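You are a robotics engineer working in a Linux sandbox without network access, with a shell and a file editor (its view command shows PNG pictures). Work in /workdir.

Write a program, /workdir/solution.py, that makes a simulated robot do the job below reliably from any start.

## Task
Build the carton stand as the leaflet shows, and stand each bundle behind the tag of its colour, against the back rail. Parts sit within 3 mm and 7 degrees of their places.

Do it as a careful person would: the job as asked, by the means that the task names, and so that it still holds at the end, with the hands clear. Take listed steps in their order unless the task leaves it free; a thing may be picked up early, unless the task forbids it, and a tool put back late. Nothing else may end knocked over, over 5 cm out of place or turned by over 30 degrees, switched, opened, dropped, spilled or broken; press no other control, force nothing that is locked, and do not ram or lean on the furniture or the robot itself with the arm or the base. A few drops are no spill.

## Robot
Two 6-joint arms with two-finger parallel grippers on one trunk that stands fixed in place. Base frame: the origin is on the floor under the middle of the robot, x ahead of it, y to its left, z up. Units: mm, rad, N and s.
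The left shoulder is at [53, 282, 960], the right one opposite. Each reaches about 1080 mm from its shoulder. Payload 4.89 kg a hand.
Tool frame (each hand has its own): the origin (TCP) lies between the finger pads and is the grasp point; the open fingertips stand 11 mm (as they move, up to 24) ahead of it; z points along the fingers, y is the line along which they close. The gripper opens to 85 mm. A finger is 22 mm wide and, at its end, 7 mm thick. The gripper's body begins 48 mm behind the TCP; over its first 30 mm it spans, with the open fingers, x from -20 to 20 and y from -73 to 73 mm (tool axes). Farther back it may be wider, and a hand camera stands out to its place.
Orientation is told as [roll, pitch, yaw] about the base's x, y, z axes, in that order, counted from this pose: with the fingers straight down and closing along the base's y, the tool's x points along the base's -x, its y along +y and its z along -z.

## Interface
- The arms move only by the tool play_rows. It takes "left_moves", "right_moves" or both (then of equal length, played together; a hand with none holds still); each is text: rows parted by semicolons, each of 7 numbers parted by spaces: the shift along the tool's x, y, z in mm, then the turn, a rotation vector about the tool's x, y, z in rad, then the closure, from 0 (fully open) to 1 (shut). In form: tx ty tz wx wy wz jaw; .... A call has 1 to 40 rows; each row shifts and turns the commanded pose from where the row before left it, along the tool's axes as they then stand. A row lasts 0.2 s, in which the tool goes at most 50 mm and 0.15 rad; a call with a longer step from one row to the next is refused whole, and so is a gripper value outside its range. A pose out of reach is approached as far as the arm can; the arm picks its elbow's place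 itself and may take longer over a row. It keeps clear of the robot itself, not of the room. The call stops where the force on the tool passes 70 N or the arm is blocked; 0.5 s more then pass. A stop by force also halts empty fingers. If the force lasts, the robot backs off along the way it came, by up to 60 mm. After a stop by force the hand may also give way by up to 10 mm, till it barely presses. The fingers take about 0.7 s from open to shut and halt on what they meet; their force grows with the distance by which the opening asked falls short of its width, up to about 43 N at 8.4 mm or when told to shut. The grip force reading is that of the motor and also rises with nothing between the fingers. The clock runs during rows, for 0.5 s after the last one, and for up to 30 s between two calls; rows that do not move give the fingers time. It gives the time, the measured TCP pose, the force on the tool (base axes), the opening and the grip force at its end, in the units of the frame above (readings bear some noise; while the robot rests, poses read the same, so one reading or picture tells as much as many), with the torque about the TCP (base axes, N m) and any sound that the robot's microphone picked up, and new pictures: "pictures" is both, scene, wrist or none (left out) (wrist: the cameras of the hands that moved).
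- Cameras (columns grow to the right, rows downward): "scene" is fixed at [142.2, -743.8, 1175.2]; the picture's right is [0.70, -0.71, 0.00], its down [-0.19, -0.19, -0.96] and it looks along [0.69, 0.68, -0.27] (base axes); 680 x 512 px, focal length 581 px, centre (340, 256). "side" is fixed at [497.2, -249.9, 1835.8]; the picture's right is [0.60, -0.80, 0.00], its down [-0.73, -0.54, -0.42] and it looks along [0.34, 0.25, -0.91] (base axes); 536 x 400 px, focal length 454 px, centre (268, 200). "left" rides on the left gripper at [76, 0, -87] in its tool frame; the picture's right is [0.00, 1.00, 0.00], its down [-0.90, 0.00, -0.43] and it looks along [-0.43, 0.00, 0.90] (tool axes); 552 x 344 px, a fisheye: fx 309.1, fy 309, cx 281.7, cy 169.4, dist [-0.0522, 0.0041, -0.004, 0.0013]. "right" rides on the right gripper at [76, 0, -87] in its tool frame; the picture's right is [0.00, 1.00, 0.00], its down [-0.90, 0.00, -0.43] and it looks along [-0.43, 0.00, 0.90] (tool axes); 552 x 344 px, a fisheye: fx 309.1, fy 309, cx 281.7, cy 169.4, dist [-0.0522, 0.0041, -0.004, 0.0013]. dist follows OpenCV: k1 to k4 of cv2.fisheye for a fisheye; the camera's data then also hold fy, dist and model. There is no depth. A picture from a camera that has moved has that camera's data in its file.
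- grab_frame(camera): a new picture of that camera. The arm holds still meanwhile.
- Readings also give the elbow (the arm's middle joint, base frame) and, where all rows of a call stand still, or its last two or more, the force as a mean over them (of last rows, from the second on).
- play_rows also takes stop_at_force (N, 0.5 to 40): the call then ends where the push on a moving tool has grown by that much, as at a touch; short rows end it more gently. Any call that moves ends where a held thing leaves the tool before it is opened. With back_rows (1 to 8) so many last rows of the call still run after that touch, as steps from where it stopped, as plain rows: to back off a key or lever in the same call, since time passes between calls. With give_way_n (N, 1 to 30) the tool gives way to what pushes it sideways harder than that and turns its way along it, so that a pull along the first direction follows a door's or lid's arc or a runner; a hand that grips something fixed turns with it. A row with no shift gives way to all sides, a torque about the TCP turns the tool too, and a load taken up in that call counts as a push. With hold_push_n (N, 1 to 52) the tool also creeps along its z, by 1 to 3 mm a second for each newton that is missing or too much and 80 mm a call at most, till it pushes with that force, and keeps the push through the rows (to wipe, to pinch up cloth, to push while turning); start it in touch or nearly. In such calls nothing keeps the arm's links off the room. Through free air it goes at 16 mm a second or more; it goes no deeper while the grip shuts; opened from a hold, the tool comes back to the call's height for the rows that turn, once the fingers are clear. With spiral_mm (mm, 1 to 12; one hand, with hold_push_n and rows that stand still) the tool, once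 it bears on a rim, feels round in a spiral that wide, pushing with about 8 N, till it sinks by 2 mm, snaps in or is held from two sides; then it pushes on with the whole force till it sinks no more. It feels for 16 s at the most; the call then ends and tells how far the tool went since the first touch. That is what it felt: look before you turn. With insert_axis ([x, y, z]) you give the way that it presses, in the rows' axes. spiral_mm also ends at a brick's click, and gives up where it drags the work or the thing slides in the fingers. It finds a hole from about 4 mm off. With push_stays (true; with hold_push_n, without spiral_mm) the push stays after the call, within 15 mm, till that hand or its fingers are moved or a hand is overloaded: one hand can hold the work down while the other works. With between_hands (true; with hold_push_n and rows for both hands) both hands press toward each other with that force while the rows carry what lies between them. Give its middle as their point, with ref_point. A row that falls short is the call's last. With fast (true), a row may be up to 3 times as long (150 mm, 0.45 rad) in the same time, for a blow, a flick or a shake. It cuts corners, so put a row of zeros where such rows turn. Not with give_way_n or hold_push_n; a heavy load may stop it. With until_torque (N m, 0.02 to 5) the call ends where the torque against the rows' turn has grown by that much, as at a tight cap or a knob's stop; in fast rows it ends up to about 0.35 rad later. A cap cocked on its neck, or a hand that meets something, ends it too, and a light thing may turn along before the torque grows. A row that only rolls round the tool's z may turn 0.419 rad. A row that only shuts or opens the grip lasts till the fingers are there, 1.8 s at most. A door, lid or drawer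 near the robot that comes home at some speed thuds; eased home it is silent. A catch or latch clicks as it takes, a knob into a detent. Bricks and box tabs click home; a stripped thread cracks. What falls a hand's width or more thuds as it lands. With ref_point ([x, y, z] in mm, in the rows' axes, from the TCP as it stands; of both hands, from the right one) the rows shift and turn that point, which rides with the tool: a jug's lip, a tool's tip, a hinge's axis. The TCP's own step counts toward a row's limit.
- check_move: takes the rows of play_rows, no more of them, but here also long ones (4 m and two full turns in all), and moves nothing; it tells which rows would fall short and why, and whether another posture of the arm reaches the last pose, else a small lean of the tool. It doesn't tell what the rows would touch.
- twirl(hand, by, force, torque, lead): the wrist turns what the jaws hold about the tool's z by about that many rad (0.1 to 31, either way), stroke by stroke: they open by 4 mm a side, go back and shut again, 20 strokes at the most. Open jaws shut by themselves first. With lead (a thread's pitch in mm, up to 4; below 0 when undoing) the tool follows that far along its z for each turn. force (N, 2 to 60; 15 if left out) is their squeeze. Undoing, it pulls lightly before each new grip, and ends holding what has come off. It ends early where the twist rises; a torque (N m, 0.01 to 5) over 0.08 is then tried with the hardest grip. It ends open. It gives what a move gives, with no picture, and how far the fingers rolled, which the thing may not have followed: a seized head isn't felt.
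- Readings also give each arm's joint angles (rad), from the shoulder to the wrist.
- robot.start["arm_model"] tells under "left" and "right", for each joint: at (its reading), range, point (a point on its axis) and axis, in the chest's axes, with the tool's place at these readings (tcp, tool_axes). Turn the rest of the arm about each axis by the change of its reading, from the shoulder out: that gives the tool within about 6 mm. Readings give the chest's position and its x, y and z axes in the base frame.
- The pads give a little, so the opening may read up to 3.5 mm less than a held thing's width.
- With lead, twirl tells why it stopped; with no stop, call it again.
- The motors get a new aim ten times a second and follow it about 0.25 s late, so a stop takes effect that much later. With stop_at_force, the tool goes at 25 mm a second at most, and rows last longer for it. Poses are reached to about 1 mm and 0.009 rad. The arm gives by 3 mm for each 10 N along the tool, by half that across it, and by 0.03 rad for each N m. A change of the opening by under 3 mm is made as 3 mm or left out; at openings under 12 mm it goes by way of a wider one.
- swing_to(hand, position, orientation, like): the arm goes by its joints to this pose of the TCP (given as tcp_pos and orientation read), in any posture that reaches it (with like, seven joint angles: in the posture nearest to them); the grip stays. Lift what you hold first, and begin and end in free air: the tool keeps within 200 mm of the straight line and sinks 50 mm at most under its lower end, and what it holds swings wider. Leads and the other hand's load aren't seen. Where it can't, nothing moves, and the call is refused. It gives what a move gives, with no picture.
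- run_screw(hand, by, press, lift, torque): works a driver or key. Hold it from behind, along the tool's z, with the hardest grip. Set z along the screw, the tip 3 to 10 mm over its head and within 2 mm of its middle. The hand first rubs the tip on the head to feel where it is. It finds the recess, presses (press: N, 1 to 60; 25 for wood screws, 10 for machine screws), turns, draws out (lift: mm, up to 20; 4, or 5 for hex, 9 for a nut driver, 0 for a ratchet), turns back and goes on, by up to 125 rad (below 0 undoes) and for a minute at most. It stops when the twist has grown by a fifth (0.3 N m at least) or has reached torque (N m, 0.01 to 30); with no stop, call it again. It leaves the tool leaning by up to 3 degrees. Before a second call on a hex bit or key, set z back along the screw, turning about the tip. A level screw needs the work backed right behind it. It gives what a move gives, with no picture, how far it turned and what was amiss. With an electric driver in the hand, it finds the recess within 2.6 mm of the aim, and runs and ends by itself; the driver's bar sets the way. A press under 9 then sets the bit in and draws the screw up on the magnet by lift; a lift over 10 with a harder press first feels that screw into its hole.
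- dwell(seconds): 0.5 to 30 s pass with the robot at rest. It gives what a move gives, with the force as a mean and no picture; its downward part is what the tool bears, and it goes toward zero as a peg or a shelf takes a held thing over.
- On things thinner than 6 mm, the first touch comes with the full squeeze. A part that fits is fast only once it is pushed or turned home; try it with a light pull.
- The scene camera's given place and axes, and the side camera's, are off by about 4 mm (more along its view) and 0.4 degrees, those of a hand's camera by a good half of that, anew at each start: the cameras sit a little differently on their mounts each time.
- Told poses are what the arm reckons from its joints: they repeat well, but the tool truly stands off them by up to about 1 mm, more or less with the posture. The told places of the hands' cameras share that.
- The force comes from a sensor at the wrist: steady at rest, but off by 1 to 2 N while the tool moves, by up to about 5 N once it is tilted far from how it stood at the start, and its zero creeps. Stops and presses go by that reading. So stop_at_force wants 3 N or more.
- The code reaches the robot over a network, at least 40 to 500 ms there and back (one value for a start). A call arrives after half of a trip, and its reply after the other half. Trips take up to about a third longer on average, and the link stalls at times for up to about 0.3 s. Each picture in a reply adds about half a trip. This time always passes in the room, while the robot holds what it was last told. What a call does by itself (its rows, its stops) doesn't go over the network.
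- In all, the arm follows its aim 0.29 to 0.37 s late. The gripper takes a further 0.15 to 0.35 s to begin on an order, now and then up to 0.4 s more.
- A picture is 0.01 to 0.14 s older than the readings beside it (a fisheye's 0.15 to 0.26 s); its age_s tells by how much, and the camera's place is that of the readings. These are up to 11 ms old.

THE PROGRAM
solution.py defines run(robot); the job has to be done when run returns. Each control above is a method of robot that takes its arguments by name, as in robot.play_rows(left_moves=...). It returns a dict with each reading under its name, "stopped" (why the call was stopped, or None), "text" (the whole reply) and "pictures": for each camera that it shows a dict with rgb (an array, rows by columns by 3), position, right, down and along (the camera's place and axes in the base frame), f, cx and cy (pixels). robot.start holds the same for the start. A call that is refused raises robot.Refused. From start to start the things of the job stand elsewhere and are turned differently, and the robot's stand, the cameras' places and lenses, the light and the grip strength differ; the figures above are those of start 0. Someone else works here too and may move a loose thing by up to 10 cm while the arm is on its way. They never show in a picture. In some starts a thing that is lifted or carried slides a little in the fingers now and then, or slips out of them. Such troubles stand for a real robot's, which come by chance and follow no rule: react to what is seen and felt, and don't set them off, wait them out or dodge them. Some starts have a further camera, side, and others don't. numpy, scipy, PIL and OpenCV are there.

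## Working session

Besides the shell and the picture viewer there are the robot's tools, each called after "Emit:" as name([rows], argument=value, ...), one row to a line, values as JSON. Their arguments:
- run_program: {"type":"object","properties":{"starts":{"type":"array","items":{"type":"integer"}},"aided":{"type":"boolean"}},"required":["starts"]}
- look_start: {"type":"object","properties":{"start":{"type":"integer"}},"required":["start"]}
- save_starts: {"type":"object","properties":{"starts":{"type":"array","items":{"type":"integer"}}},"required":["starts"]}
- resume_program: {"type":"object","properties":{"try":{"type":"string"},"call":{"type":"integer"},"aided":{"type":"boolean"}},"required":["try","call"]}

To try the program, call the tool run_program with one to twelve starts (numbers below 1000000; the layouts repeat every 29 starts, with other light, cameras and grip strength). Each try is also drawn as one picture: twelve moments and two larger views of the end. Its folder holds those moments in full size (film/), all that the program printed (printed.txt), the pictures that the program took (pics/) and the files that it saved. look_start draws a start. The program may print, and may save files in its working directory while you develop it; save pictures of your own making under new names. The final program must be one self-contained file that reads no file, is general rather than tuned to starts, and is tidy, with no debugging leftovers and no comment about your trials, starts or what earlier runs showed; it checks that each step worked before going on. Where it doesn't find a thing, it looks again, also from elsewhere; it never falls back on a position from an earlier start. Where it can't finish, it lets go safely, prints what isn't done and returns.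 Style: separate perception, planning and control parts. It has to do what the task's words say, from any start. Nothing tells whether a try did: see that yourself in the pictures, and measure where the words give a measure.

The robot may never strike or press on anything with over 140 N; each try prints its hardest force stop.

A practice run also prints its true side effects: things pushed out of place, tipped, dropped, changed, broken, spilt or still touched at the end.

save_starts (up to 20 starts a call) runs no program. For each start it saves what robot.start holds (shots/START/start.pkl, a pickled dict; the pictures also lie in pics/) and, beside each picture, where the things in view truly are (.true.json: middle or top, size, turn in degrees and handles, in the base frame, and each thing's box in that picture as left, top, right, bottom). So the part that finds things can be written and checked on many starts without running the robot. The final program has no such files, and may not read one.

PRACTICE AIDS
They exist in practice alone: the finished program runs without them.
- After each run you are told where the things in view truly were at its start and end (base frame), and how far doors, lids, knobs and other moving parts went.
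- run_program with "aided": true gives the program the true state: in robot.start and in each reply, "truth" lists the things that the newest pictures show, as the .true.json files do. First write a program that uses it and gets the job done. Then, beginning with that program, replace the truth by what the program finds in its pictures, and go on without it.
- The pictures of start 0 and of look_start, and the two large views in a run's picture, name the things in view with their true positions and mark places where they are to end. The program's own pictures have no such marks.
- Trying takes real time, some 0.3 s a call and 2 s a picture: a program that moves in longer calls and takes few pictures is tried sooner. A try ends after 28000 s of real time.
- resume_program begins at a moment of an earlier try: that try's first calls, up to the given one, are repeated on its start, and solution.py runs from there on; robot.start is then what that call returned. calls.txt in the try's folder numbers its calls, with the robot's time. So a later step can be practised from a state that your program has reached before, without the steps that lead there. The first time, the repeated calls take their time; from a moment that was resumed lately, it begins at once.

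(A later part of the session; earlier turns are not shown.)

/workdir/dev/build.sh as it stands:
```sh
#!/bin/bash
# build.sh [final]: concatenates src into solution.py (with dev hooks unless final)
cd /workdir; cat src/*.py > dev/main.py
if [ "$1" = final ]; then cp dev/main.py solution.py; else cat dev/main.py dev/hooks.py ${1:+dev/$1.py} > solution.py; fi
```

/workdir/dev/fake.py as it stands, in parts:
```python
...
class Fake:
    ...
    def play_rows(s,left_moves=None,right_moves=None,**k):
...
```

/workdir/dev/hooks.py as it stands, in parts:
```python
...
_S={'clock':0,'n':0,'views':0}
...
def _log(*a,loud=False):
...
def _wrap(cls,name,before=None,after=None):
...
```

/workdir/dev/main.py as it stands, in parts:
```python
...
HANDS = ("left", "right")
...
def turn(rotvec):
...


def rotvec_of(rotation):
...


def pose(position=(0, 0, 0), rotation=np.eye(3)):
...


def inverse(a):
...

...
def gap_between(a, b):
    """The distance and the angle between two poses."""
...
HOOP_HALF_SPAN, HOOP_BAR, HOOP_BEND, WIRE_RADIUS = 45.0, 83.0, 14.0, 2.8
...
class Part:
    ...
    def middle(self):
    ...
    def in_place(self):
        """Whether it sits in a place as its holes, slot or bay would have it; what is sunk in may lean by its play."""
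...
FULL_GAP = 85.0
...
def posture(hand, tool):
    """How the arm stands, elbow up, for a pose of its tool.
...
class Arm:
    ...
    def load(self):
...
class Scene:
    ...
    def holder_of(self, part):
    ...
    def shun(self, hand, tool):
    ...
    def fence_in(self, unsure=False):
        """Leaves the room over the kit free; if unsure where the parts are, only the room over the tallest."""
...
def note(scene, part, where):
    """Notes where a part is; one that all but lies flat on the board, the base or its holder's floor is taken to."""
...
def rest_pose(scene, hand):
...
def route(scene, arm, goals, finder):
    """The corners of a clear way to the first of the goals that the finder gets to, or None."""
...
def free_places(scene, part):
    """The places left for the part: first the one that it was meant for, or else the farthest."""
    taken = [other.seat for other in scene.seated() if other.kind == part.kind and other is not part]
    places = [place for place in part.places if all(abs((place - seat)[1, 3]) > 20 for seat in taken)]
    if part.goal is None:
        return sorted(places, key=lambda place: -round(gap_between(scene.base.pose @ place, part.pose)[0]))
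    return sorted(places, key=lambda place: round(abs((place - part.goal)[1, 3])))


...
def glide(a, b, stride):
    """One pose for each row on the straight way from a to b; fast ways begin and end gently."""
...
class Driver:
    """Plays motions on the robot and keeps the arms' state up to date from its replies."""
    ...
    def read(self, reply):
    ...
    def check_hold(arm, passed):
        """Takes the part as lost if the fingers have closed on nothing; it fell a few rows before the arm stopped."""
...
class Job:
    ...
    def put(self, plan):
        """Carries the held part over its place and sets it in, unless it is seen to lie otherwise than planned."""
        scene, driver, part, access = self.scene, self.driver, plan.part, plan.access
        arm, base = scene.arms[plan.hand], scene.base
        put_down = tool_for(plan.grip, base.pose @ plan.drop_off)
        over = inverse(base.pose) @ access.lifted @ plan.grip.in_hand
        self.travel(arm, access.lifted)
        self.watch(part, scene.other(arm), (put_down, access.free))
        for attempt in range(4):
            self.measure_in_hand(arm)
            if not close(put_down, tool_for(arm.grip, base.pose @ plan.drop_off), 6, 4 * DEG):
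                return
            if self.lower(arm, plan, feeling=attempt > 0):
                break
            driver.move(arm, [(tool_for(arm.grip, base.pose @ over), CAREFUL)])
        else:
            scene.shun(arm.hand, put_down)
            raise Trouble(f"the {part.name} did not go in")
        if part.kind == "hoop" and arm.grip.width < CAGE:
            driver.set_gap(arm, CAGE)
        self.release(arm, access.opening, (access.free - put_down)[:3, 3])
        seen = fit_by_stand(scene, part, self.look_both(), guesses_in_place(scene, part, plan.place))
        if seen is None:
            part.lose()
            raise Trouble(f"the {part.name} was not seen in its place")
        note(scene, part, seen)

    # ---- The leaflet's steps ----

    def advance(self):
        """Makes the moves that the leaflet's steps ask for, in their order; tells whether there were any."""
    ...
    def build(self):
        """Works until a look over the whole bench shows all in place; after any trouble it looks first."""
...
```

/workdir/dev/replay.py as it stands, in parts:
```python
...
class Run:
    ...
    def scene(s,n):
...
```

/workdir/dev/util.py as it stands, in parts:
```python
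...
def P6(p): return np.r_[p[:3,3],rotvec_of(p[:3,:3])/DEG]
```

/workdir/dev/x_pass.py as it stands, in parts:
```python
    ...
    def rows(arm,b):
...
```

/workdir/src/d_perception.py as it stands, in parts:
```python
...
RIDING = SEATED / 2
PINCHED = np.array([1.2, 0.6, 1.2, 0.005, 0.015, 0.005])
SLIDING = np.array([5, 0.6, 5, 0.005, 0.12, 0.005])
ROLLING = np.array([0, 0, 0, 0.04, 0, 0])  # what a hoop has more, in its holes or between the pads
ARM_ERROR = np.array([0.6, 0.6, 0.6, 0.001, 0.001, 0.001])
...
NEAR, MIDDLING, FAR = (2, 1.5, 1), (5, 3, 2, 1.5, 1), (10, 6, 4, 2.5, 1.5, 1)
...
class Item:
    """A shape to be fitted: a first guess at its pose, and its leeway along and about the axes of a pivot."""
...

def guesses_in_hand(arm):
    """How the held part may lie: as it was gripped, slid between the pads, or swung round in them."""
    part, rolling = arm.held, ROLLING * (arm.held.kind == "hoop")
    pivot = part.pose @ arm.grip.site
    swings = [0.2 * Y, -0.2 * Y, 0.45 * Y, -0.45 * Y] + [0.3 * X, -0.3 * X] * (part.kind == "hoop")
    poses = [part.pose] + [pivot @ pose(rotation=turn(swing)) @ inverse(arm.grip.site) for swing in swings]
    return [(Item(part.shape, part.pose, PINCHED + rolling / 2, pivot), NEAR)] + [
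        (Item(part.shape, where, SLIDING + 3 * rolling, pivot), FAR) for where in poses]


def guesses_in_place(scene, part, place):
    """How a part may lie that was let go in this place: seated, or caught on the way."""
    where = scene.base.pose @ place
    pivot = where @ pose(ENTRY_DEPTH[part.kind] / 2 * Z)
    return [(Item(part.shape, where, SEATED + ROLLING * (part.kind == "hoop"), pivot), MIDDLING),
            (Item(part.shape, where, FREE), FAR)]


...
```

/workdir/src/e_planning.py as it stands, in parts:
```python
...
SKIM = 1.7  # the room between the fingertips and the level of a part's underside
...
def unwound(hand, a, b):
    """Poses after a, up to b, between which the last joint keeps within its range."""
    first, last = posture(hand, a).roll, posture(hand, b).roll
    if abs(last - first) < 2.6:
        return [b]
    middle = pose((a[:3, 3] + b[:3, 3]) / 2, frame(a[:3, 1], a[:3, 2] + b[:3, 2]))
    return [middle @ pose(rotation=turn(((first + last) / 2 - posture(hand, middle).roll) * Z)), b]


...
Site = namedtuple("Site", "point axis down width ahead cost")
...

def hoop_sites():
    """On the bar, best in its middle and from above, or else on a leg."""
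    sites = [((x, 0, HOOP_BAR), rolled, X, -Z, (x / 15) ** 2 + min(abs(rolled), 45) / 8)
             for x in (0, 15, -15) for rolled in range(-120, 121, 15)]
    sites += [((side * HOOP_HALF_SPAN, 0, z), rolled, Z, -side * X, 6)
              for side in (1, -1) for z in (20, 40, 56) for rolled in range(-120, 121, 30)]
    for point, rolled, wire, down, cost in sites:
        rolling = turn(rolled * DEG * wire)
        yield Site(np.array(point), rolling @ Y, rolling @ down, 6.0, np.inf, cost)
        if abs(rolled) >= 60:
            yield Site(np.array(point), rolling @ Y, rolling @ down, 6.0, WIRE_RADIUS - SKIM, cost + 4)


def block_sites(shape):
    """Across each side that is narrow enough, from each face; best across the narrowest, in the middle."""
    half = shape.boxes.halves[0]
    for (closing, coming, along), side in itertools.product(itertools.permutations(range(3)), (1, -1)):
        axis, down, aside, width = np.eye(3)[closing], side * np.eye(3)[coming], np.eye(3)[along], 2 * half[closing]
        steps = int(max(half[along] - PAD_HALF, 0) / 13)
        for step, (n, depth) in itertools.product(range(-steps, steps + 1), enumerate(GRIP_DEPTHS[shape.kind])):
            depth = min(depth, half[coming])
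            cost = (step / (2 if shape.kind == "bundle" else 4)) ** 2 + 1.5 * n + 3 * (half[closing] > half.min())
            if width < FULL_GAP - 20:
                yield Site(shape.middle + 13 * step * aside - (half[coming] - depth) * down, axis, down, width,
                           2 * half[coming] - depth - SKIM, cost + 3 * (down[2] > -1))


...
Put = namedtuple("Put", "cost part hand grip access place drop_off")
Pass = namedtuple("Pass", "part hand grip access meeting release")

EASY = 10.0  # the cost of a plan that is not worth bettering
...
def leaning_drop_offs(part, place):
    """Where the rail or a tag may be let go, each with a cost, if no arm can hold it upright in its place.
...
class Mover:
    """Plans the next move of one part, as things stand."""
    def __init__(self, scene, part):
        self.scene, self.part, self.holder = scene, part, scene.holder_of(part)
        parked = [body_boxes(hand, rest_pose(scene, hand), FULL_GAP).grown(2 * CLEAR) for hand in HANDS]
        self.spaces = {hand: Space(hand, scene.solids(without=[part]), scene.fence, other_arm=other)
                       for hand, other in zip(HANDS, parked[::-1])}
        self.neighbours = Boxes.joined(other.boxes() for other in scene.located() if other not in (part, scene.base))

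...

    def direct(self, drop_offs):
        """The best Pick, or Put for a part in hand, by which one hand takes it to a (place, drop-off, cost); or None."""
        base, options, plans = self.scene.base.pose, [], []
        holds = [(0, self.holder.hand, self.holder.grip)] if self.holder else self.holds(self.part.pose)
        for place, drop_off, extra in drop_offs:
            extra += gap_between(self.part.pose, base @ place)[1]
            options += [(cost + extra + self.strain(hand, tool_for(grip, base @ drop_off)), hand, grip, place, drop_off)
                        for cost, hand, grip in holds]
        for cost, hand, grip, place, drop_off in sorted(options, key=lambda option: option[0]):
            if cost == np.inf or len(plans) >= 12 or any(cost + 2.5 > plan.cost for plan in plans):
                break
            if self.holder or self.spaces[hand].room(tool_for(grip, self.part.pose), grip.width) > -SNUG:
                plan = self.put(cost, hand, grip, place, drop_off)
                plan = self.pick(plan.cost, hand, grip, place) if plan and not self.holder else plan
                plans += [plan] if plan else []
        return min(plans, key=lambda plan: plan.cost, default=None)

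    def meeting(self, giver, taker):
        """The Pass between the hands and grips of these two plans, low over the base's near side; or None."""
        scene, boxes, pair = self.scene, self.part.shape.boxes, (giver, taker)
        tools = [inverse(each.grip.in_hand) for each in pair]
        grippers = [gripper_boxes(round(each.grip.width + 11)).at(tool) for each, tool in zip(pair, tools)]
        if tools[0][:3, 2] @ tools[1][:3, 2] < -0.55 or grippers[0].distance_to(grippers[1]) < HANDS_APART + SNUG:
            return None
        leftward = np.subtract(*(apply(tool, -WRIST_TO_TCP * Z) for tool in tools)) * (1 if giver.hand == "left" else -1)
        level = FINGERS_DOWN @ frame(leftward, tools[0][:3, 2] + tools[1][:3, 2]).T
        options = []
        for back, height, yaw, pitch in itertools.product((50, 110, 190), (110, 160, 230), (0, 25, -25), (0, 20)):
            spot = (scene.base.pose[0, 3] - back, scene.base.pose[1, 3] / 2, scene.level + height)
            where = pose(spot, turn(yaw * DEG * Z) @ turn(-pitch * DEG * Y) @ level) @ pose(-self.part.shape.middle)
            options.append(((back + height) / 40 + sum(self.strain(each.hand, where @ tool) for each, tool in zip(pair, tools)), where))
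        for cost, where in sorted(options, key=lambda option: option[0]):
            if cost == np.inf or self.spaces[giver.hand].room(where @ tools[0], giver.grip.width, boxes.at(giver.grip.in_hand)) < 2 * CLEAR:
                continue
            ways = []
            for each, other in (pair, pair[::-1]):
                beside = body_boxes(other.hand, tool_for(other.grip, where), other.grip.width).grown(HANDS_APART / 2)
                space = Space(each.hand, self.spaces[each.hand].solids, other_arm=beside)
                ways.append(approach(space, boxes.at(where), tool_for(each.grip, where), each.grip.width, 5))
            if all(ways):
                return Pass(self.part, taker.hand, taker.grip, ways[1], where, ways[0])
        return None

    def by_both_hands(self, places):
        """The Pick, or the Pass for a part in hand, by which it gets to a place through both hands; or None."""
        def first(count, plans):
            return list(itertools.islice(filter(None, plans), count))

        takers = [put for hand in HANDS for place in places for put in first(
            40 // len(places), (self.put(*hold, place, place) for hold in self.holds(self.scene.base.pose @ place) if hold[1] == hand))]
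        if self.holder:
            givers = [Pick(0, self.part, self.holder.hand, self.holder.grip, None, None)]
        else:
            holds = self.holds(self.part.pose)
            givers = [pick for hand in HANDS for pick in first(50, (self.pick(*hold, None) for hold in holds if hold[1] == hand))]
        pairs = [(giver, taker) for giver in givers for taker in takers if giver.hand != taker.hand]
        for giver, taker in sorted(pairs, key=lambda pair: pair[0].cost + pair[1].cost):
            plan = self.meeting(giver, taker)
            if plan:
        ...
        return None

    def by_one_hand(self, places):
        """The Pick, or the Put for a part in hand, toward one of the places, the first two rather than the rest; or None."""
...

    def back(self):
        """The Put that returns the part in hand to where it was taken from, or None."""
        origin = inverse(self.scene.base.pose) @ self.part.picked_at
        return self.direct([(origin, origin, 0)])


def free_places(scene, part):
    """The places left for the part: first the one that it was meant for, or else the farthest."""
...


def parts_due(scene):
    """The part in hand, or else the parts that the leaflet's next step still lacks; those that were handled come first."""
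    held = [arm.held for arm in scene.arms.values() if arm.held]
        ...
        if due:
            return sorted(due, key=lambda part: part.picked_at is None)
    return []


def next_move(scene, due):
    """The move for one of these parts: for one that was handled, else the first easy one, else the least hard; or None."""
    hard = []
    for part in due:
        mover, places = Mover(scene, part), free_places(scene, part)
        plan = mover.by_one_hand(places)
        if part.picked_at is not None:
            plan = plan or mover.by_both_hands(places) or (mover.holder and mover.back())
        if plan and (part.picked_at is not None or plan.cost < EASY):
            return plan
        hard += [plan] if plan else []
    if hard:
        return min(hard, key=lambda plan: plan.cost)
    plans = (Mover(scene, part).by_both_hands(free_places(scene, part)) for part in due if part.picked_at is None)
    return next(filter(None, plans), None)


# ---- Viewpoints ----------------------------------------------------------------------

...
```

View /workdir/dev/a.png

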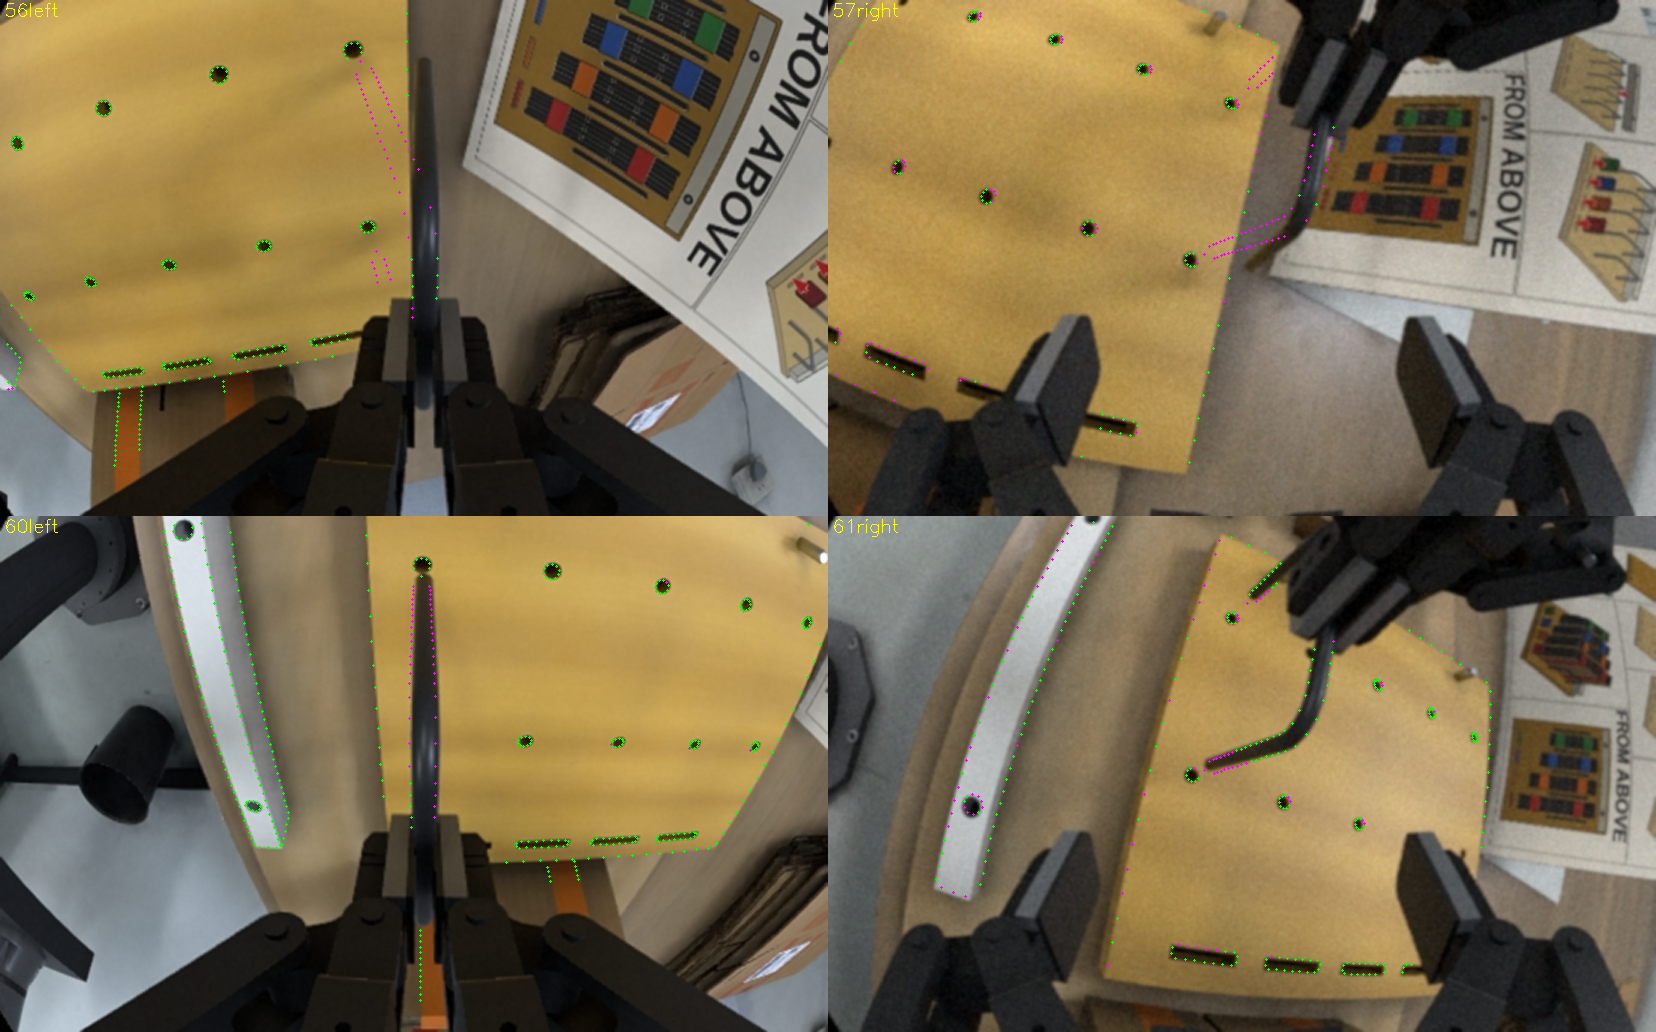

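```bash
cd /workdir && grep -v "fit " runs/015_start14/log.txt | head -16 | cut -c1-260; head -20 runs/015_start14/calls.txt | cut -c1-200; python - <<'E'
import pickle
d=pickle.load(open('/workdir/shots/14/start.pkl','rb'))
for h in ('left','right'):
    print(d[h+'_joint angles'], [ (j['at'],j['range']) for j in d['arm_model'][h]['joints']] if 'joints' in d['arm_model'][h] else d['arm_model'][h])
E
```

```text
[  1     3s]    play right 9  at [ 720.3   -0.4 1119.1] err [-0.28 -0.4  -0.35 -0.22  0.22 -0.06] F [-0.9 -0.5  0.1] gap 85.2 0.1  
[  3     6s]    play right 6  at [ 769.3  -25.2 1020.4] err [ 0.39 -0.1  -0.15  0.28 -0.01  0.02] F [-0.1  0.5  1. ] gap 85.2 0.1  
[  5    11s]    play right 17  at [836.2 -35.9 973.7] err [-0.16 -0.03  0.48 -0.23 -0.    0.1 ] F [-0.2  0.4  0.4] gap 85.2 0.0  
[  7    16s]    play right 17  at [748.8 -25.1 952.6] err [ 0.9   0.    0.2   0.05  0.21 -0.26] F [-0.1  0.   0.7] gap 85.2 0.0  
[  9    22s]    play right 17  at [836.6 -65.7 969.9] err [ 0.24 -0.38  0.56  0.24 -0.11 -0.13] F [-0.4  1.   0.3] gap 85.2 0.0  
[ 11    27s]    play right 17  at [775.3 -24.4 964.3] err [-0.05  0.7   0.53  0.   -0.01  0.09] F [0.2 0.  0.2] gap 85.2 0.1  
[ 13    31s]    play left 12  at [833.8 101.  995. ] err [-0.28  0.06 -0.96  0.32  0.11 -0.  ] F [ 0.2  0.  -0.3] gap 85.2 0.1  
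[ 15    36s]    play left 17  at [835.8  99.4 996.6] err [-0.56  0.44 -0.5  -0.19  0.1  -0.05] F [ 0.7  0.6 -0.5] gap 85.2 0.1  
[ 17    38s]    play right 30  at [748.7 -55.5 969.7] err [ 308.7   364.5   -65.95   21.45   -0.01 -164.77] F [-0.2  0.5 -0.2] gap 85.2 0.2  ['right hand out of reach, approached as far as the arm can: row 4 (row 4: joint 6 at its end (1 is at the shoulder); s
[ 18    46s]    play left 34  at [680.8  64.2 954.6] err [ 0.2  -0.63  0.31 -0.12 -0.04  0.18] F [ 0.3  0.4 -1. ] gap 85.2 0.0  
[ 20    53s]    play left 25  at [ 836.3   41.5 1020.4] err [-0.06 -0.85 -0.15 -0.01  0.11  0.3 ] F [-0.5  1.   0.3] gap 85.2 0.1  
[ 22    63s]    play left 40  at [ 775.    82.3 1107.2] err [ 0.17  0.3   0.1   0.12  0.07 -0.08] F [ 0.5  0.4 -0.7] gap 85.2 0.0  
[ 23    66s]    play left 7  at [774.3  83.1 997.4] err [-0.03  0.76  0.3   0.03  0.25 -0.31] F [ 0.7  0.  -0.4] gap 85.2 0.1  
[ 24    66s] mounts {'left': array([-0.32, -0.95,  3.67, -0.15,  0.03, -0.04]), 'right': array([-0.87,  3.57,  0.17, -0.06, -0.1 ,  0.17])}
[ 25    72s]    play left 24  at [ 440.   419.8 1039. ] err [ 0.   -0.2   0.57 -0.11  0.11  0.  ] F [0.1 0.4 0.3] gap 85.2 0.0  
[ 26    85s]    play right 40  at [744.1 -77.6 968. ] err [-0.04 -0.38  0.29 -0.22 -0.14  0.03] F [-0.6 -0.1  0.4] gap 85.2 0.0  
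1 2.9 s play_rows
2 3.2 s grab_frame
3 6.3 s play_rows
4 6.7 s grab_frame
5 11.3 s play_rows
6 11.7 s grab_frame
7 16.4 s play_rows
8 16.7 s grab_frame
9 21.5 s play_rows
10 21.9 s grab_frame
11 26.6 s play_rows
12 26.9 s grab_frame
13 30.6 s play_rows
14 30.9 s grab_frame
15 35.7 s play_rows
16 36.0 s grab_frame
17 38.5 s play_rows
18 46.5 s play_rows
19 46.8 s grab_frame
20 53.2 s play_rows
[-0.147, 0.113, 0.0, 1.642, 1.754, 1.571, -0.147] {'at': [-0.14643, 0.11275, 0.0, 1.64166, 1.75423, 1.57149, -0.14643], 'range': [[-2.96706, 2.96706], [-1.65806, 1.95477], [0.0, 0.0], [0.03491, 2.86234], [-1.15192, 4.76475], [-2.96706, 2.96706], [-3.05433, 3.05433]], 'point': [[60.0, 420.0, 0.0], [80.1, 283.5, 0.0], [80.1, 283.5, 0.0], [108.3, 420.1, 422.3], [489.6, 476.3, 350.7], [508.1, 350.7, 350.7], [607.0, 365.3, 250.7]], 'axis': [[0.0, 0.0, -1.0], [-0.1459, 0.9893, 0.0], [0.0, 0.0, 0.0], [-0.1459, 0.9893, 0.0], [0.1459, -0.9893, 0.0], [0.9893, 0.1459, -0.0002], [0.0003, -0.0007, 1.0]], 'slides': [False, False, False, False, False, False, False], 'tcp': [607.0, 365.4, 108.7], 'tool_axes': [[-1.0, -0.0001, 0.0003], [-0.0001, 1.0, 0.0007], [-0.0003, 0.0007, -1.0]]}
[0.272, 0.115, 0.0, 1.607, 1.723, 1.571, 0.271] {'at': [0.27175, 0.11537, 0.0, 1.60762, 1.72299, 1.57097, 0.27035], 'range': [[-2.96706, 2.96706], [-1.65806, 1.95477], [0.0, 0.0], [0.03491, 2.86234], [-1.15192, 4.76475], [-2.96706, 2.96706], [-3.05433, 3.05433]], 'point': [[60.0, -420.0, 0.0], [23.0, -287.1, 0.0], [23.0, -287.1, 0.0], [105.2, -400.1, 422.2], [478.5, -296.2, 362.8], [444.4, -173.8, 362.8], [540.7, -147.0, 262.8]], 'axis': [[0.0, 0.0, 1.0], [-0.2683, 0.9633, 0.0], [0.0, 0.0, 0.0], [-0.2683, 0.9633, 0.0], [0.2683, -0.9633, 0.0], [-0.9633, -0.2683, 0.0], [0.0, -0.0002, -1.0]], 'slides': [False, False, False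, False, False, False, False], 'tcp': [540.8, -147.0, 120.7], 'tool_axes': [[-1.0, -0.0013, 0.0], [-0.0013, 1.0, -0.0002], [0.0, -0.0002, -1.0]]}
```

```bash
cd /workdir/dev && cat > t1.py <<'E'
from replay import *
r=Run('015_start14');sc=r.scene(16);sc.fence_in(unsure=True)
a=sc.arms['right'];print(P6(a.tool),posture('right',a.tool))
cs=route(sc,a,[rest_pose(sc,'right')],plain_route)
ps=[a.tool]
for c in cs: print('corner',P6(c),posture('right',c).roll);ps+=glide(ps[-1],c,40)
print([round(posture('right',p).roll,2) for p in ps])
E
OMP_NUM_THREADS=1 python t1.py
```

```text
[775.4  -24.6  964.3  178.45  -0.04  23.51] Posture(stretch=np.float64(688.3239818016245), bend=np.float64(0.9956359864203075), roll=np.float64(-2.7845250957418433), joints=array([[ 316.38, -313.59, 1281.9 ],
       [ 667.92, -177.98, 1173.77],
       [ 622.21,  -59.49, 1173.77],
       [ 712.72,  -24.57, 1198.04],
       [ 746.39,  -24.59, 1072.48]]))
corner [ 440.   -420.   1035.65    0.    180.      0.  ] -0.3603818491037175
[np.float64(-2.78), np.float64(-2.75), np.float64(-2.68), np.float64(-2.57), np.float64(-2.46), np.float64(-2.35), np.float64(-2.25), np.float64(-2.14), np.float64(-2.04), np.float64(-1.94), np.float64(-1.83), np.float64(-1.73), np.float64(-1.63), np.float64(-1.53), np.float64(-1.44), np.float64(-1.34), np.float64(-1.25), np.float64(-1.16), np.float64(-1.08), np.float64(-0.99), np.float64(-0.91), np.float64(-0.83), np.float64(-0.75), np.float64(-0.68), np.float64(-0.61), np.float64(-0.54), np.float64(-0.48), np.float64(-0.42), np.float64(-0.38), np.float64(-0.36)]
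```

```bash
cd /workdir && python - <<'E'
p='src/e_planning.py';s=open(p).read()
old=s[s.index('def hoop_sites():'):s.index('def block_sites')]
new='''def hoop_sites():
    """On the bar, best in its middle and from above, or else on a leg; square to the wire, which turns flat to the pads."""
    spots = [((x, 0, HOOP_BAR), X, -Z, (x / 15) ** 2) for x in (0, 15, -15)]
    spots += [((side * HOOP_HALF_SPAN, 0, z), Z, -side * X, 5 + abs(z - 56) / 16) for side in (1, -1) for z in (20, 40, 56)]
    for (point, wire, down, cost), quarter in itertools.product(spots, (-1, 0, 1)):
        rolling = turn(quarter * np.pi / 2 * wire)
        yield Site(np.array(point), rolling @ Y, rolling @ down, 6.0, np.inf, cost)
        if quarter:
            yield Site(np.array(point), rolling @ Y, rolling @ down, 6.0, WIRE_RADIUS - SKIM, cost + 4)


'''
s=s.replace(old,new)
s=s.replace("    if abs(last - first) < 2.6:\n","    if max(abs(last - first), gap_between(a, b)[1]) < 2.6:\n")
open(p,'w').write(s)
p='src/d_perception.py';s=open(p).read()
old=s[s.index('def guesses_in_hand'):s.index('def guesses_in_place')]
new='''def guesses_in_hand(arm):
    """How the held part may lie: as it was gripped, slid between the pads, or swung round in them."""
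    part, pivot = arm.held, arm.held.pose @ arm.grip.site
    poses = [pivot @ pose(rotation=turn(swing * Y)) @ inverse(arm.grip.site) for swing in (0, 0.2, -0.2, 0.45, -0.45)]
    return [(Item(part.shape, part.pose, PINCHED, pivot), NEAR)] + [(Item(part.shape, where, SLIDING, pivot), FAR) for where in poses]


'''
s=s.replace(old,new)
s=s.replace("PINCHED = np.array([1.2, 0.6, 1.2, 0.005, 0.015, 0.005])","PINCHED = np.array([1.2, 0.6, 1.2, 0.008, 0.015, 0.005])")
s=s.replace("SLIDING = np.array([5, 0.6, 5, 0.005, 0.12, 0.005])","SLIDING = np.array([5, 0.6, 5, 0.02, 0.12, 0.01])")
s=s.replace("# what a hoop has more, in its holes or between the pads","# what a hoop has more in its holes")
open(p,'w').write(s)
E
dev/build.sh; cd dev; OMP_NUM_THREADS=1 python fake.py 13 | head -20;  OMP_NUM_THREADS=1 python fake.py 9 | head -14
```

```text
   park right None
  72 PICK hoop 1        left  cost  4.3 site [ 0.  0. 83.] w 6 tilt  0 roll    8 str 698 room 9.2 open 24 at [855. 390. 858.] 2.2s
  84 PUT  hoop 1        left  cost  3.0 site [ 0.  0. 83.] w 6 tilt  0 roll   70 str 704 room 9.2 open 24 lean 0 0.0s
 108 PICK hoop 3        left  cost 13.3 site [-45.   0.  56.] w 6 tilt 50 roll    1 str 490 room 9.2 open 24 at [800. 300. 826.] 1.4s
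 122 PUT  hoop 3        left  cost  5.5 site [-45.   0.  56.] w 6 tilt 50 roll   88 str 810 room 9.2 open 24 lean 0 0.0s
 144 PICK hoop 5        left  cost  5.7 site [ 0.  0. 83.] w 6 tilt 20 roll   -6 str 638 room 9.2 open 24 at [850. 210. 857.] 0.1s
 158 PUT  hoop 5        left  cost  4.2 site [ 0.  0. 83.] w 6 tilt 20 roll   78 str 806 room 9.2 open 24 lean 0 0.0s
 176 PICK hoop 4        left  cost  4.3 site [ 0.  0. 83.] w 6 tilt  0 roll   -2 str 715 room 9.2 open 24 at [855. 255. 858.] 0.1s
 190 PUT  hoop 4        left  cost  3.0 site [ 0.  0. 83.] w 6 tilt  0 roll   72 str 749 room 9.2 open 24 lean 0 0.0s
   park right None
 218 PICK hoop 2        left  cost  4.5 site [ 0.  0. 83.] w 6 tilt 10 roll    4 str 655 room 9.2 open 24 at [853. 345. 858.] 0.1s
 232 PUT  hoop 2        left  cost  3.1 site [ 0.  0. 83.] w 6 tilt 10 roll   75 str 776 room 9.2 open 24 lean 0 0.0s
 249 PICK back rail     left  cost  4.8 site [  0. -26.  21.] w18 tilt  0 roll   66 str 630 room 9.0 open 36 at [670.   4. 792.] 0.6s
   park right None
 268 PUT  back rail     left  cost  3.1 site [  0. -26.  21.] w18 tilt  0 roll  -11 str 779 room 8.2 open 36 lean 0 0.0s
 289 PICK green tag     left  cost  7.9 site [ 0.  0. 41.] w34 tilt 10 roll   -2 str 532 room 7.5 open 52 at [723. 267. 815.] 0.3s
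 302 PUT  green tag     left  cost  3.2 site [ 0.  0. 41.] w34 tilt 10 roll   65 str 763 room 8.3 open 52 lean 0 0.0s
   park right None
 327 PICK orange tag    right cost  8.6 site [ 0.  0. 41.] w34 tilt 10 roll   36 str 774 room 9.0 open 52 at [723. 203. 815.] 0.6s
   park left None
   park right None
  73 PICK hoop 5        right cost  5.3 site [ 0.  0. 83.] w 6 tilt 20 roll   28 str 745 room 9.2 open 24 at [800. 110. 857.] 0.3s
  87 PUT  hoop 5        right cost  3.8 site [ 0.  0. 83.] w 6 tilt 20 roll  -76 str 796 room 9.2 open 24 lean 0 0.0s
 111 PICK hoop 4        left  cost  4.4 site [ 0.  0. 83.] w 6 tilt  0 roll  -10 str 694 room 9.2 open 24 at [805. 155. 858.] 0.2s
 127 PUT  hoop 4        left  cost  3.1 site [ 0.  0. 83.] w 6 tilt  0 roll   67 str 697 room 9.2 open 24 lean 0 0.0s
 148 PICK hoop 3        left  cost  5.3 site [ 0.  0. 83.] w 6 tilt 20 roll   -7 str 593 room 9.2 open 24 at [800. 200. 857.] 0.2s
 162 PUT  hoop 3        left  cost  3.8 site [ 0.  0. 83.] w 6 tilt 20 roll   76 str 792 room 9.2 open 24 lean 0 0.0s
 179 PICK hoop 2        left  cost  4.4 site [ 0.  0. 83.] w 6 tilt  0 roll   -3 str 668 room 9.2 open 24 at [805. 245. 858.] 0.2s
 193 PUT  hoop 2        left  cost  3.1 site [ 0.  0. 83.] w 6 tilt  0 roll   69 str 741 room 9.2 open 24 lean 0 0.0s
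 213 PICK hoop 1        left  cost  4.5 site [ 0.  0. 83.] w 6 tilt 10 roll    0 str 613 room 9.2 open 24 at [803. 290. 858.] 0.3s
 227 PUT  hoop 1        left  cost  3.2 site [ 0.  0. 83.] w 6 tilt 10 roll   73 str 765 room 9.2 open 24 lean 0 0.0s
 246 PICK back rail     left  cost  4.7 site [  0. -26.  21.] w18 tilt  0 roll   57 str 654 room 9.0 open 36 at [620. -96. 792.] 0.7s
 259 PUT  back rail     left  cost  3.0 site [  0. -26.  21.] w18 tilt  0 roll  -14 str 766 room 8.2 open 36 lean 0 0.0s
 275 PICK green tag     right cost  7.7 site [ 0.  0. 41.] w34 tilt  0 roll   35 str 746 room 7.5 open 52 at [675. 167. 815.] 0.5s
```

```bash
cd /workdir && python - <<'E'
p='src/e_planning.py';s=open(p).read()
s=s.replace('''    """The places left for the part: first the one that it was meant for, or else the farthest."""''','''    """The places left for the part: first the one that it was meant for, or else the farthest from it and the robot."""''')
s=s.replace('''        return sorted(places, key=lambda place: -round(gap_between(scene.base.pose @ place, part.pose)[0]))''','''        return sorted(places, key=lambda place: -sum(gap_between(scene.base.pose @ place, end)[0] for end in (part.pose, pose())))''')
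open(p,'w').write(s)
p='src/g_job.py';s=open(p).read()
s=s.replace('''        note(scene, part, seen)

''','''        note(scene, part, seen)
        if not part.in_place():
            scene.shun(arm.hand, put_down)

''')
open(p,'w').write(s)
E
cat > dev/drop.py <<'E'


# ---------------- dev: deliberate drops ----------------
_KINDS=%KINDS%
_play2=Driver.play
def _droplay(self,arm,poses,**o):
    if 'rng' not in _S:
        _S['rng']=rng=np.random.default_rng(int(self.robot.start['pictures']['left']['rgb'].sum())%1000003)
        _S['todo']={k:[int(rng.integers(n)),rng.random()<0.15] for k,n in (('hoop',5),('rail',1),('tag',4),('bundle',4)) if k in _KINDS};_S['seen']=[]
    p=arm.held;rng=_S['rng']
    if p and p not in _S['seen']: _S['seen'].append(p)
    if p and p.kind in _S['todo'] and len(poses)>6:
        k,at_lift=_S['todo'][p.kind]
        if [q for q in _S['seen'] if q.kind==p.kind].index(p)==k and (at_lift or not o):
            del _S['todo'][p.kind]
            cut=int(rng.integers(2,len(poses)-2));poses=poses[:cut+3];rows=[]
            for i,(a,b) in enumerate(zip([self.aims[arm.hand],*poses],poses)):
                st=inverse(a)@b;j=self.jaws[arm.hand] if i<cut else 1-(arm.grip.width+5)/FULL_GAP
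                rows.append(" ".join(f"{n:.5f}" for n in (*st[:3,3],*rotvec_of(st[:3,:3]),j)))
            passed=[arm.tool,*poses]
            self.robot.play_rows(**{f"{arm.hand}_moves":";".join(rows)})
            r=self.robot.play_rows(**{f"{arm.hand}_moves":"0 0 0 0 0 0 %f;0 0 0 0 0 0 %f"%((self.jaws[arm.hand],)*2)});_S['n']+=2
            self.read(r);self.aims[arm.hand]=arm.tool
            _log('DROP',p.name,'at',(poses[cut]@arm.grip.in_hand)[:3,3].round(),'gap',arm.gap,loud=True)
            self.check_hold(arm,passed)
            return dict(r,stopped='left the tool')
    return _play2(self,arm,poses,**o)
Driver.play=_droplay
def _found(self,*a):
    for p in self.scene.parts[1:]:
        if p.picked_at is not None and p.seat is None and not self.scene.holder_of(p) and p.pose is not None: _log('FOUND',p.name,p.middle().round(),'up',p.pose[2,:3].round(2),loud=True)
_wrap(Job,'survey',after=_found)
E
cat > dev/build.sh <<'E'
#!/bin/bash
# build.sh [final | drop KINDS]: concatenates src into solution.py (with dev hooks unless final)
cd /workdir; cat src/*.py > dev/main.py
if [ "$1" = final ]; then cp dev/main.py solution.py; else cat dev/main.py dev/hooks.py ${1:+dev/$1.py} | sed "s/%KINDS%/'$2'/" > solution.py; fi
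python -m pyflakes dev/main.py 2>/dev/null; true
E
dev/build.sh drop none; cd dev; OMP_NUM_THREADS=1 python fake.py 13 | head -8;  OMP_NUM_THREADS=1 python fake.py 8 10
```

```text
   park right None
  72 PICK hoop 1        left  cost  4.3 site [ 0.  0. 83.] w 6 tilt  0 roll    8 str 698 room 9.2 open 24 at [855. 390. 858.] 2.2s
  84 PUT  hoop 1        left  cost  3.0 site [ 0.  0. 83.] w 6 tilt  0 roll   70 str 704 room 9.2 open 24 lean 0 0.0s
 108 PICK hoop 3        left  cost 13.3 site [-45.   0.  56.] w 6 tilt 50 roll    1 str 490 room 9.2 open 24 at [800. 300. 826.] 1.3s
 122 PUT  hoop 3        left  cost  5.5 site [-45.   0.  56.] w 6 tilt 50 roll   88 str 810 room 9.2 open 24 lean 0 0.0s
 144 PICK hoop 5        left  cost  5.7 site [ 0.  0. 83.] w 6 tilt 20 roll   -6 str 638 room 9.2 open 24 at [850. 210. 857.] 0.1s
 158 PUT  hoop 5        left  cost  4.2 site [ 0.  0. 83.] w 6 tilt 20 roll   78 str 806 room 9.2 open 24 lean 0 0.0s
 176 PICK hoop 4        left  cost  4.5 site [ 0.  0. 83.] w 6 tilt 10 roll   -2 str 669 room 9.2 open 24 at [853. 255. 858.] 0.1s
8 True sim 630 calls 200 pics 93 parks 10 cpu 22 slow 1.9 ['PUT  back rail     right lean 10']
10 True sim 607 calls 197 pics 93 parks 10 cpu 23 slow 2.2 []
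```

```bash
cd /workdir && python - <<'E'
p='src/e_planning.py';s=open(p).read()
old=s[s.index('def next_move(scene, due):'):s.index('# ---- Viewpoints')]
new='''def next_move(scene, due):
    """A move for one of these parts by the simplest means that there is, first for those that were handled; or None."""
    movers = [Mover(scene, part) for part in due]
    groups = [[mover] for mover in movers if mover.part.picked_at is not None]
    groups.append([mover for mover in movers if mover.part.picked_at is None])
    means = (Mover.to_first_place, Mover.to_other_place, Mover.leaning, Mover.by_both_hands, Mover.back)
    for group, plan_for in itertools.product(groups, means):
        plans = []
        for plan in filter(None, map(plan_for, group)):
            plans.append(plan)
            if plan.cost < EASY:
                break
        if plans:
            return min(plans, key=lambda plan: plan.cost)
    return None


'''
s=s.replace(old,new)
old=s[s.index('    def by_one_hand(self, places):'):s.index('def free_places')]
new='''    def back(self):
        """The Put that returns the part in hand to where it was taken from, or None."""
        origin = self.holder and inverse(self.scene.base.pose) @ self.part.picked_at
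        return self.holder and self.direct([(origin, origin, 0)])


'''
s=s.replace(old,new)
s=s.replace('''    def meeting(self, giver, taker):''','''    def to_first_place(self):
        return self.direct([(place, place, 0) for place in self.places[:2]])

    def to_other_place(self):
        return self.direct([(place, place, 0) for place in self.places[2:]])

    def leaning(self):
        return self.direct([(place, *drop_off) for place in self.places for drop_off in leaning_drop_offs(self.part, place)])

    def meeting(self, giver, taker):''')
s=s.replace("def by_both_hands(self, places):","def by_both_hands(self):")
s=s.replace('''        takers = [put for hand in HANDS for place in places for put in first(
            40 // len(places),''','''        takers = [put for hand in HANDS for place in self.places for put in first(
            40 // len(self.places),''')
s=s.replace("Pass = namedtuple(\"Pass\", \"part hand grip access meeting release\")","Pass = namedtuple(\"Pass\", \"cost part hand grip access meeting release\")")
s=s.replace("return Pass(self.part, taker.hand,","return Pass(cost, self.part, taker.hand,")
s=s.replace('''        self.scene, self.part, self.holder = scene, part, scene.holder_of(part)
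''','''        self.scene, self.part, self.holder, self.places = scene, part, scene.holder_of(part), free_places(scene, part)
''')
s=s.replace('''still lacks; those that were handled come first."""''','''still lacks."""''')
s=s.replace("            return sorted(due, key=lambda part: part.picked_at is None)\n","            return due\n")
s=s.replace('''    def direct(self, drop_offs):
        """The best Pick, or Put for a part in hand, by which one hand takes it to a (place, drop-off, cost); or None."""
        base, options, plans = self.scene.base.pose, [], []
''','''    def direct(self, drop_offs):
        """The best Pick, or Put for a part in hand, by which one hand takes it to a (place, drop-off, cost); or None."""
        base, options, plans = self.scene.base.pose, [], []
''')
open(p,'w').write(s)
E
dev/build.sh drop none; cd dev; OMP_NUM_THREADS=1 python fake.py 13 | cut -c1-150| grep -v PUT | head -12;  (OMP_NUM_THREADS=1 python fake.py $(seq 0 2 28) > f0.txt & OMP_NUM_THREADS=1 python fake.py $(seq 1 2 27) > f1.txt; wait); cat f0.txt f1.txt | cut -c1-150
```

```text
   park right None
  72 PICK hoop 3        left  cost 13.3 site [-45.   0.  56.] w 6 tilt 50 roll    1 str 490 room 9.2 open 24 at [800. 300. 826.] 1.9s
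 108 PICK hoop 5        left  cost  5.7 site [ 0.  0. 83.] w 6 tilt 20 roll   -6 str 638 room 9.2 open 24 at [850. 210. 857.] 0.1s
   park right None
 150 PICK hoop 4        left  cost  4.5 site [ 0.  0. 83.] w 6 tilt 10 roll   -2 str 669 room 9.2 open 24 at [853. 255. 858.] 0.1s
   park right None
 191 PICK hoop 2        left  cost  4.3 site [ 0.  0. 83.] w 6 tilt  0 roll    4 str 701 room 9.2 open 24 at [855. 345. 858.] 0.1s
   park right None
 236 PICK hoop 1        left  cost  4.3 site [ 0.  0. 83.] w 6 tilt  0 roll    8 str 698 room 9.2 open 24 at [855. 390. 858.] 0.1s
   park right None
 280 PICK back rail     left  cost  4.8 site [  0. -26.  21.] w18 tilt  0 roll   66 str 630 room 9.0 open 36 at [670.   4. 792.] 0.6s
   park right None
0 True sim 626 calls 201 pics 93 parks 11 cpu 22 slow 1.4 ['PUT  back rail     right lean 14']
2 True sim 619 calls 199 pics 93 parks 12 cpu 23 slow 2.6 ['PUT  back rail     right6 lean 4']
4 True sim 625 calls 202 pics 93 parks 12 cpu 21 slow 1.5 ['PUT  back rail     right lean 12']
6 True sim 603 calls 197 pics 93 parks 11 cpu 24 slow 3.5 []
8 True sim 630 calls 200 pics 93 parks 10 cpu 20 slow 1.6 ['PUT  back rail     right lean 10']
10 True sim 607 calls 197 pics 93 parks 10 cpu 22 slow 1.9 []
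12 True sim 621 calls 199 pics 93 parks 10 cpu 22 slow 2.3 ['PUT  back rail     right6 lean 4']
14 True sim 607 calls 197 pics 93 parks 10 cpu 21 slow 1.6 []
16 True sim 628 calls 199 pics 93 parks 11 cpu 20 slow 2.5 []
18 True sim 619 calls 200 pics 93 parks 10 cpu 22 slow 2.7 []
20 True sim 629 calls 199 pics 93 parks 11 cpu 23 slow 3.2 []
22 True sim 625 calls 199 pics 93 parks 10 cpu 19 slow 1.6 ['PUT  back rail     right lean 12']
24 True sim 602 calls 198 pics 93 parks 11 cpu 22 slow 1.5 []
26 True sim 620 calls 198 pics 93 parks 11 cpu 24 slow 1.8 []
28 True sim 599 calls 196 pics 93 parks 9 cpu 24 slow 1.6 ['PUT  back rail     right lean 12']
1 True sim 631 calls 201 pics 93 parks 13 cpu 25 slow 3.8 []
3 True sim 607 calls 197 pics 93 parks 11 cpu 23 slow 2.5 []
5 True sim 603 calls 197 pics 93 parks 11 cpu 21 slow 2.2 []
7 True sim 606 calls 198 pics 93 parks 10 cpu 22 slow 1.9 []
9 True sim 669 calls 202 pics 93 parks 14 cpu 28 slow 4.2 []
11 True sim 617 calls 198 pics 93 parks 9 cpu 21 slow 2.3 ['PUT  back rail     right9 lean 8']
13 True sim 684 calls 205 pics 93 parks 16 cpu 26 slow 2.0 ['PUT  red tag       right4 lean 8']
15 True sim 609 calls 197 pics 93 parks 10 cpu 23 slow 1.7 []
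17 True sim 581 calls 195 pics 93 parks 9 cpu 22 slow 1.7 ['PUT  back rail     left  lean 10']
19 True sim 593 calls 196 pics 93 parks 9 cpu 21 slow 1.1 []
21 True sim 611 calls 198 pics 93 parks 12 cpu 26 slow 4.3 []
23 True sim 567 calls 193 pics 93 parks 8 cpu 20 slow 1.7 ['PUT  back rail     left  lean 10']
25 True sim 602 calls 197 pics 93 parks 11 cpu 27 slow 3.9 []
27 True sim 581 calls 195 pics 93 parks 9 cpu 22 slow 1.7 ['PUT  back rail     left  lean 10']
```

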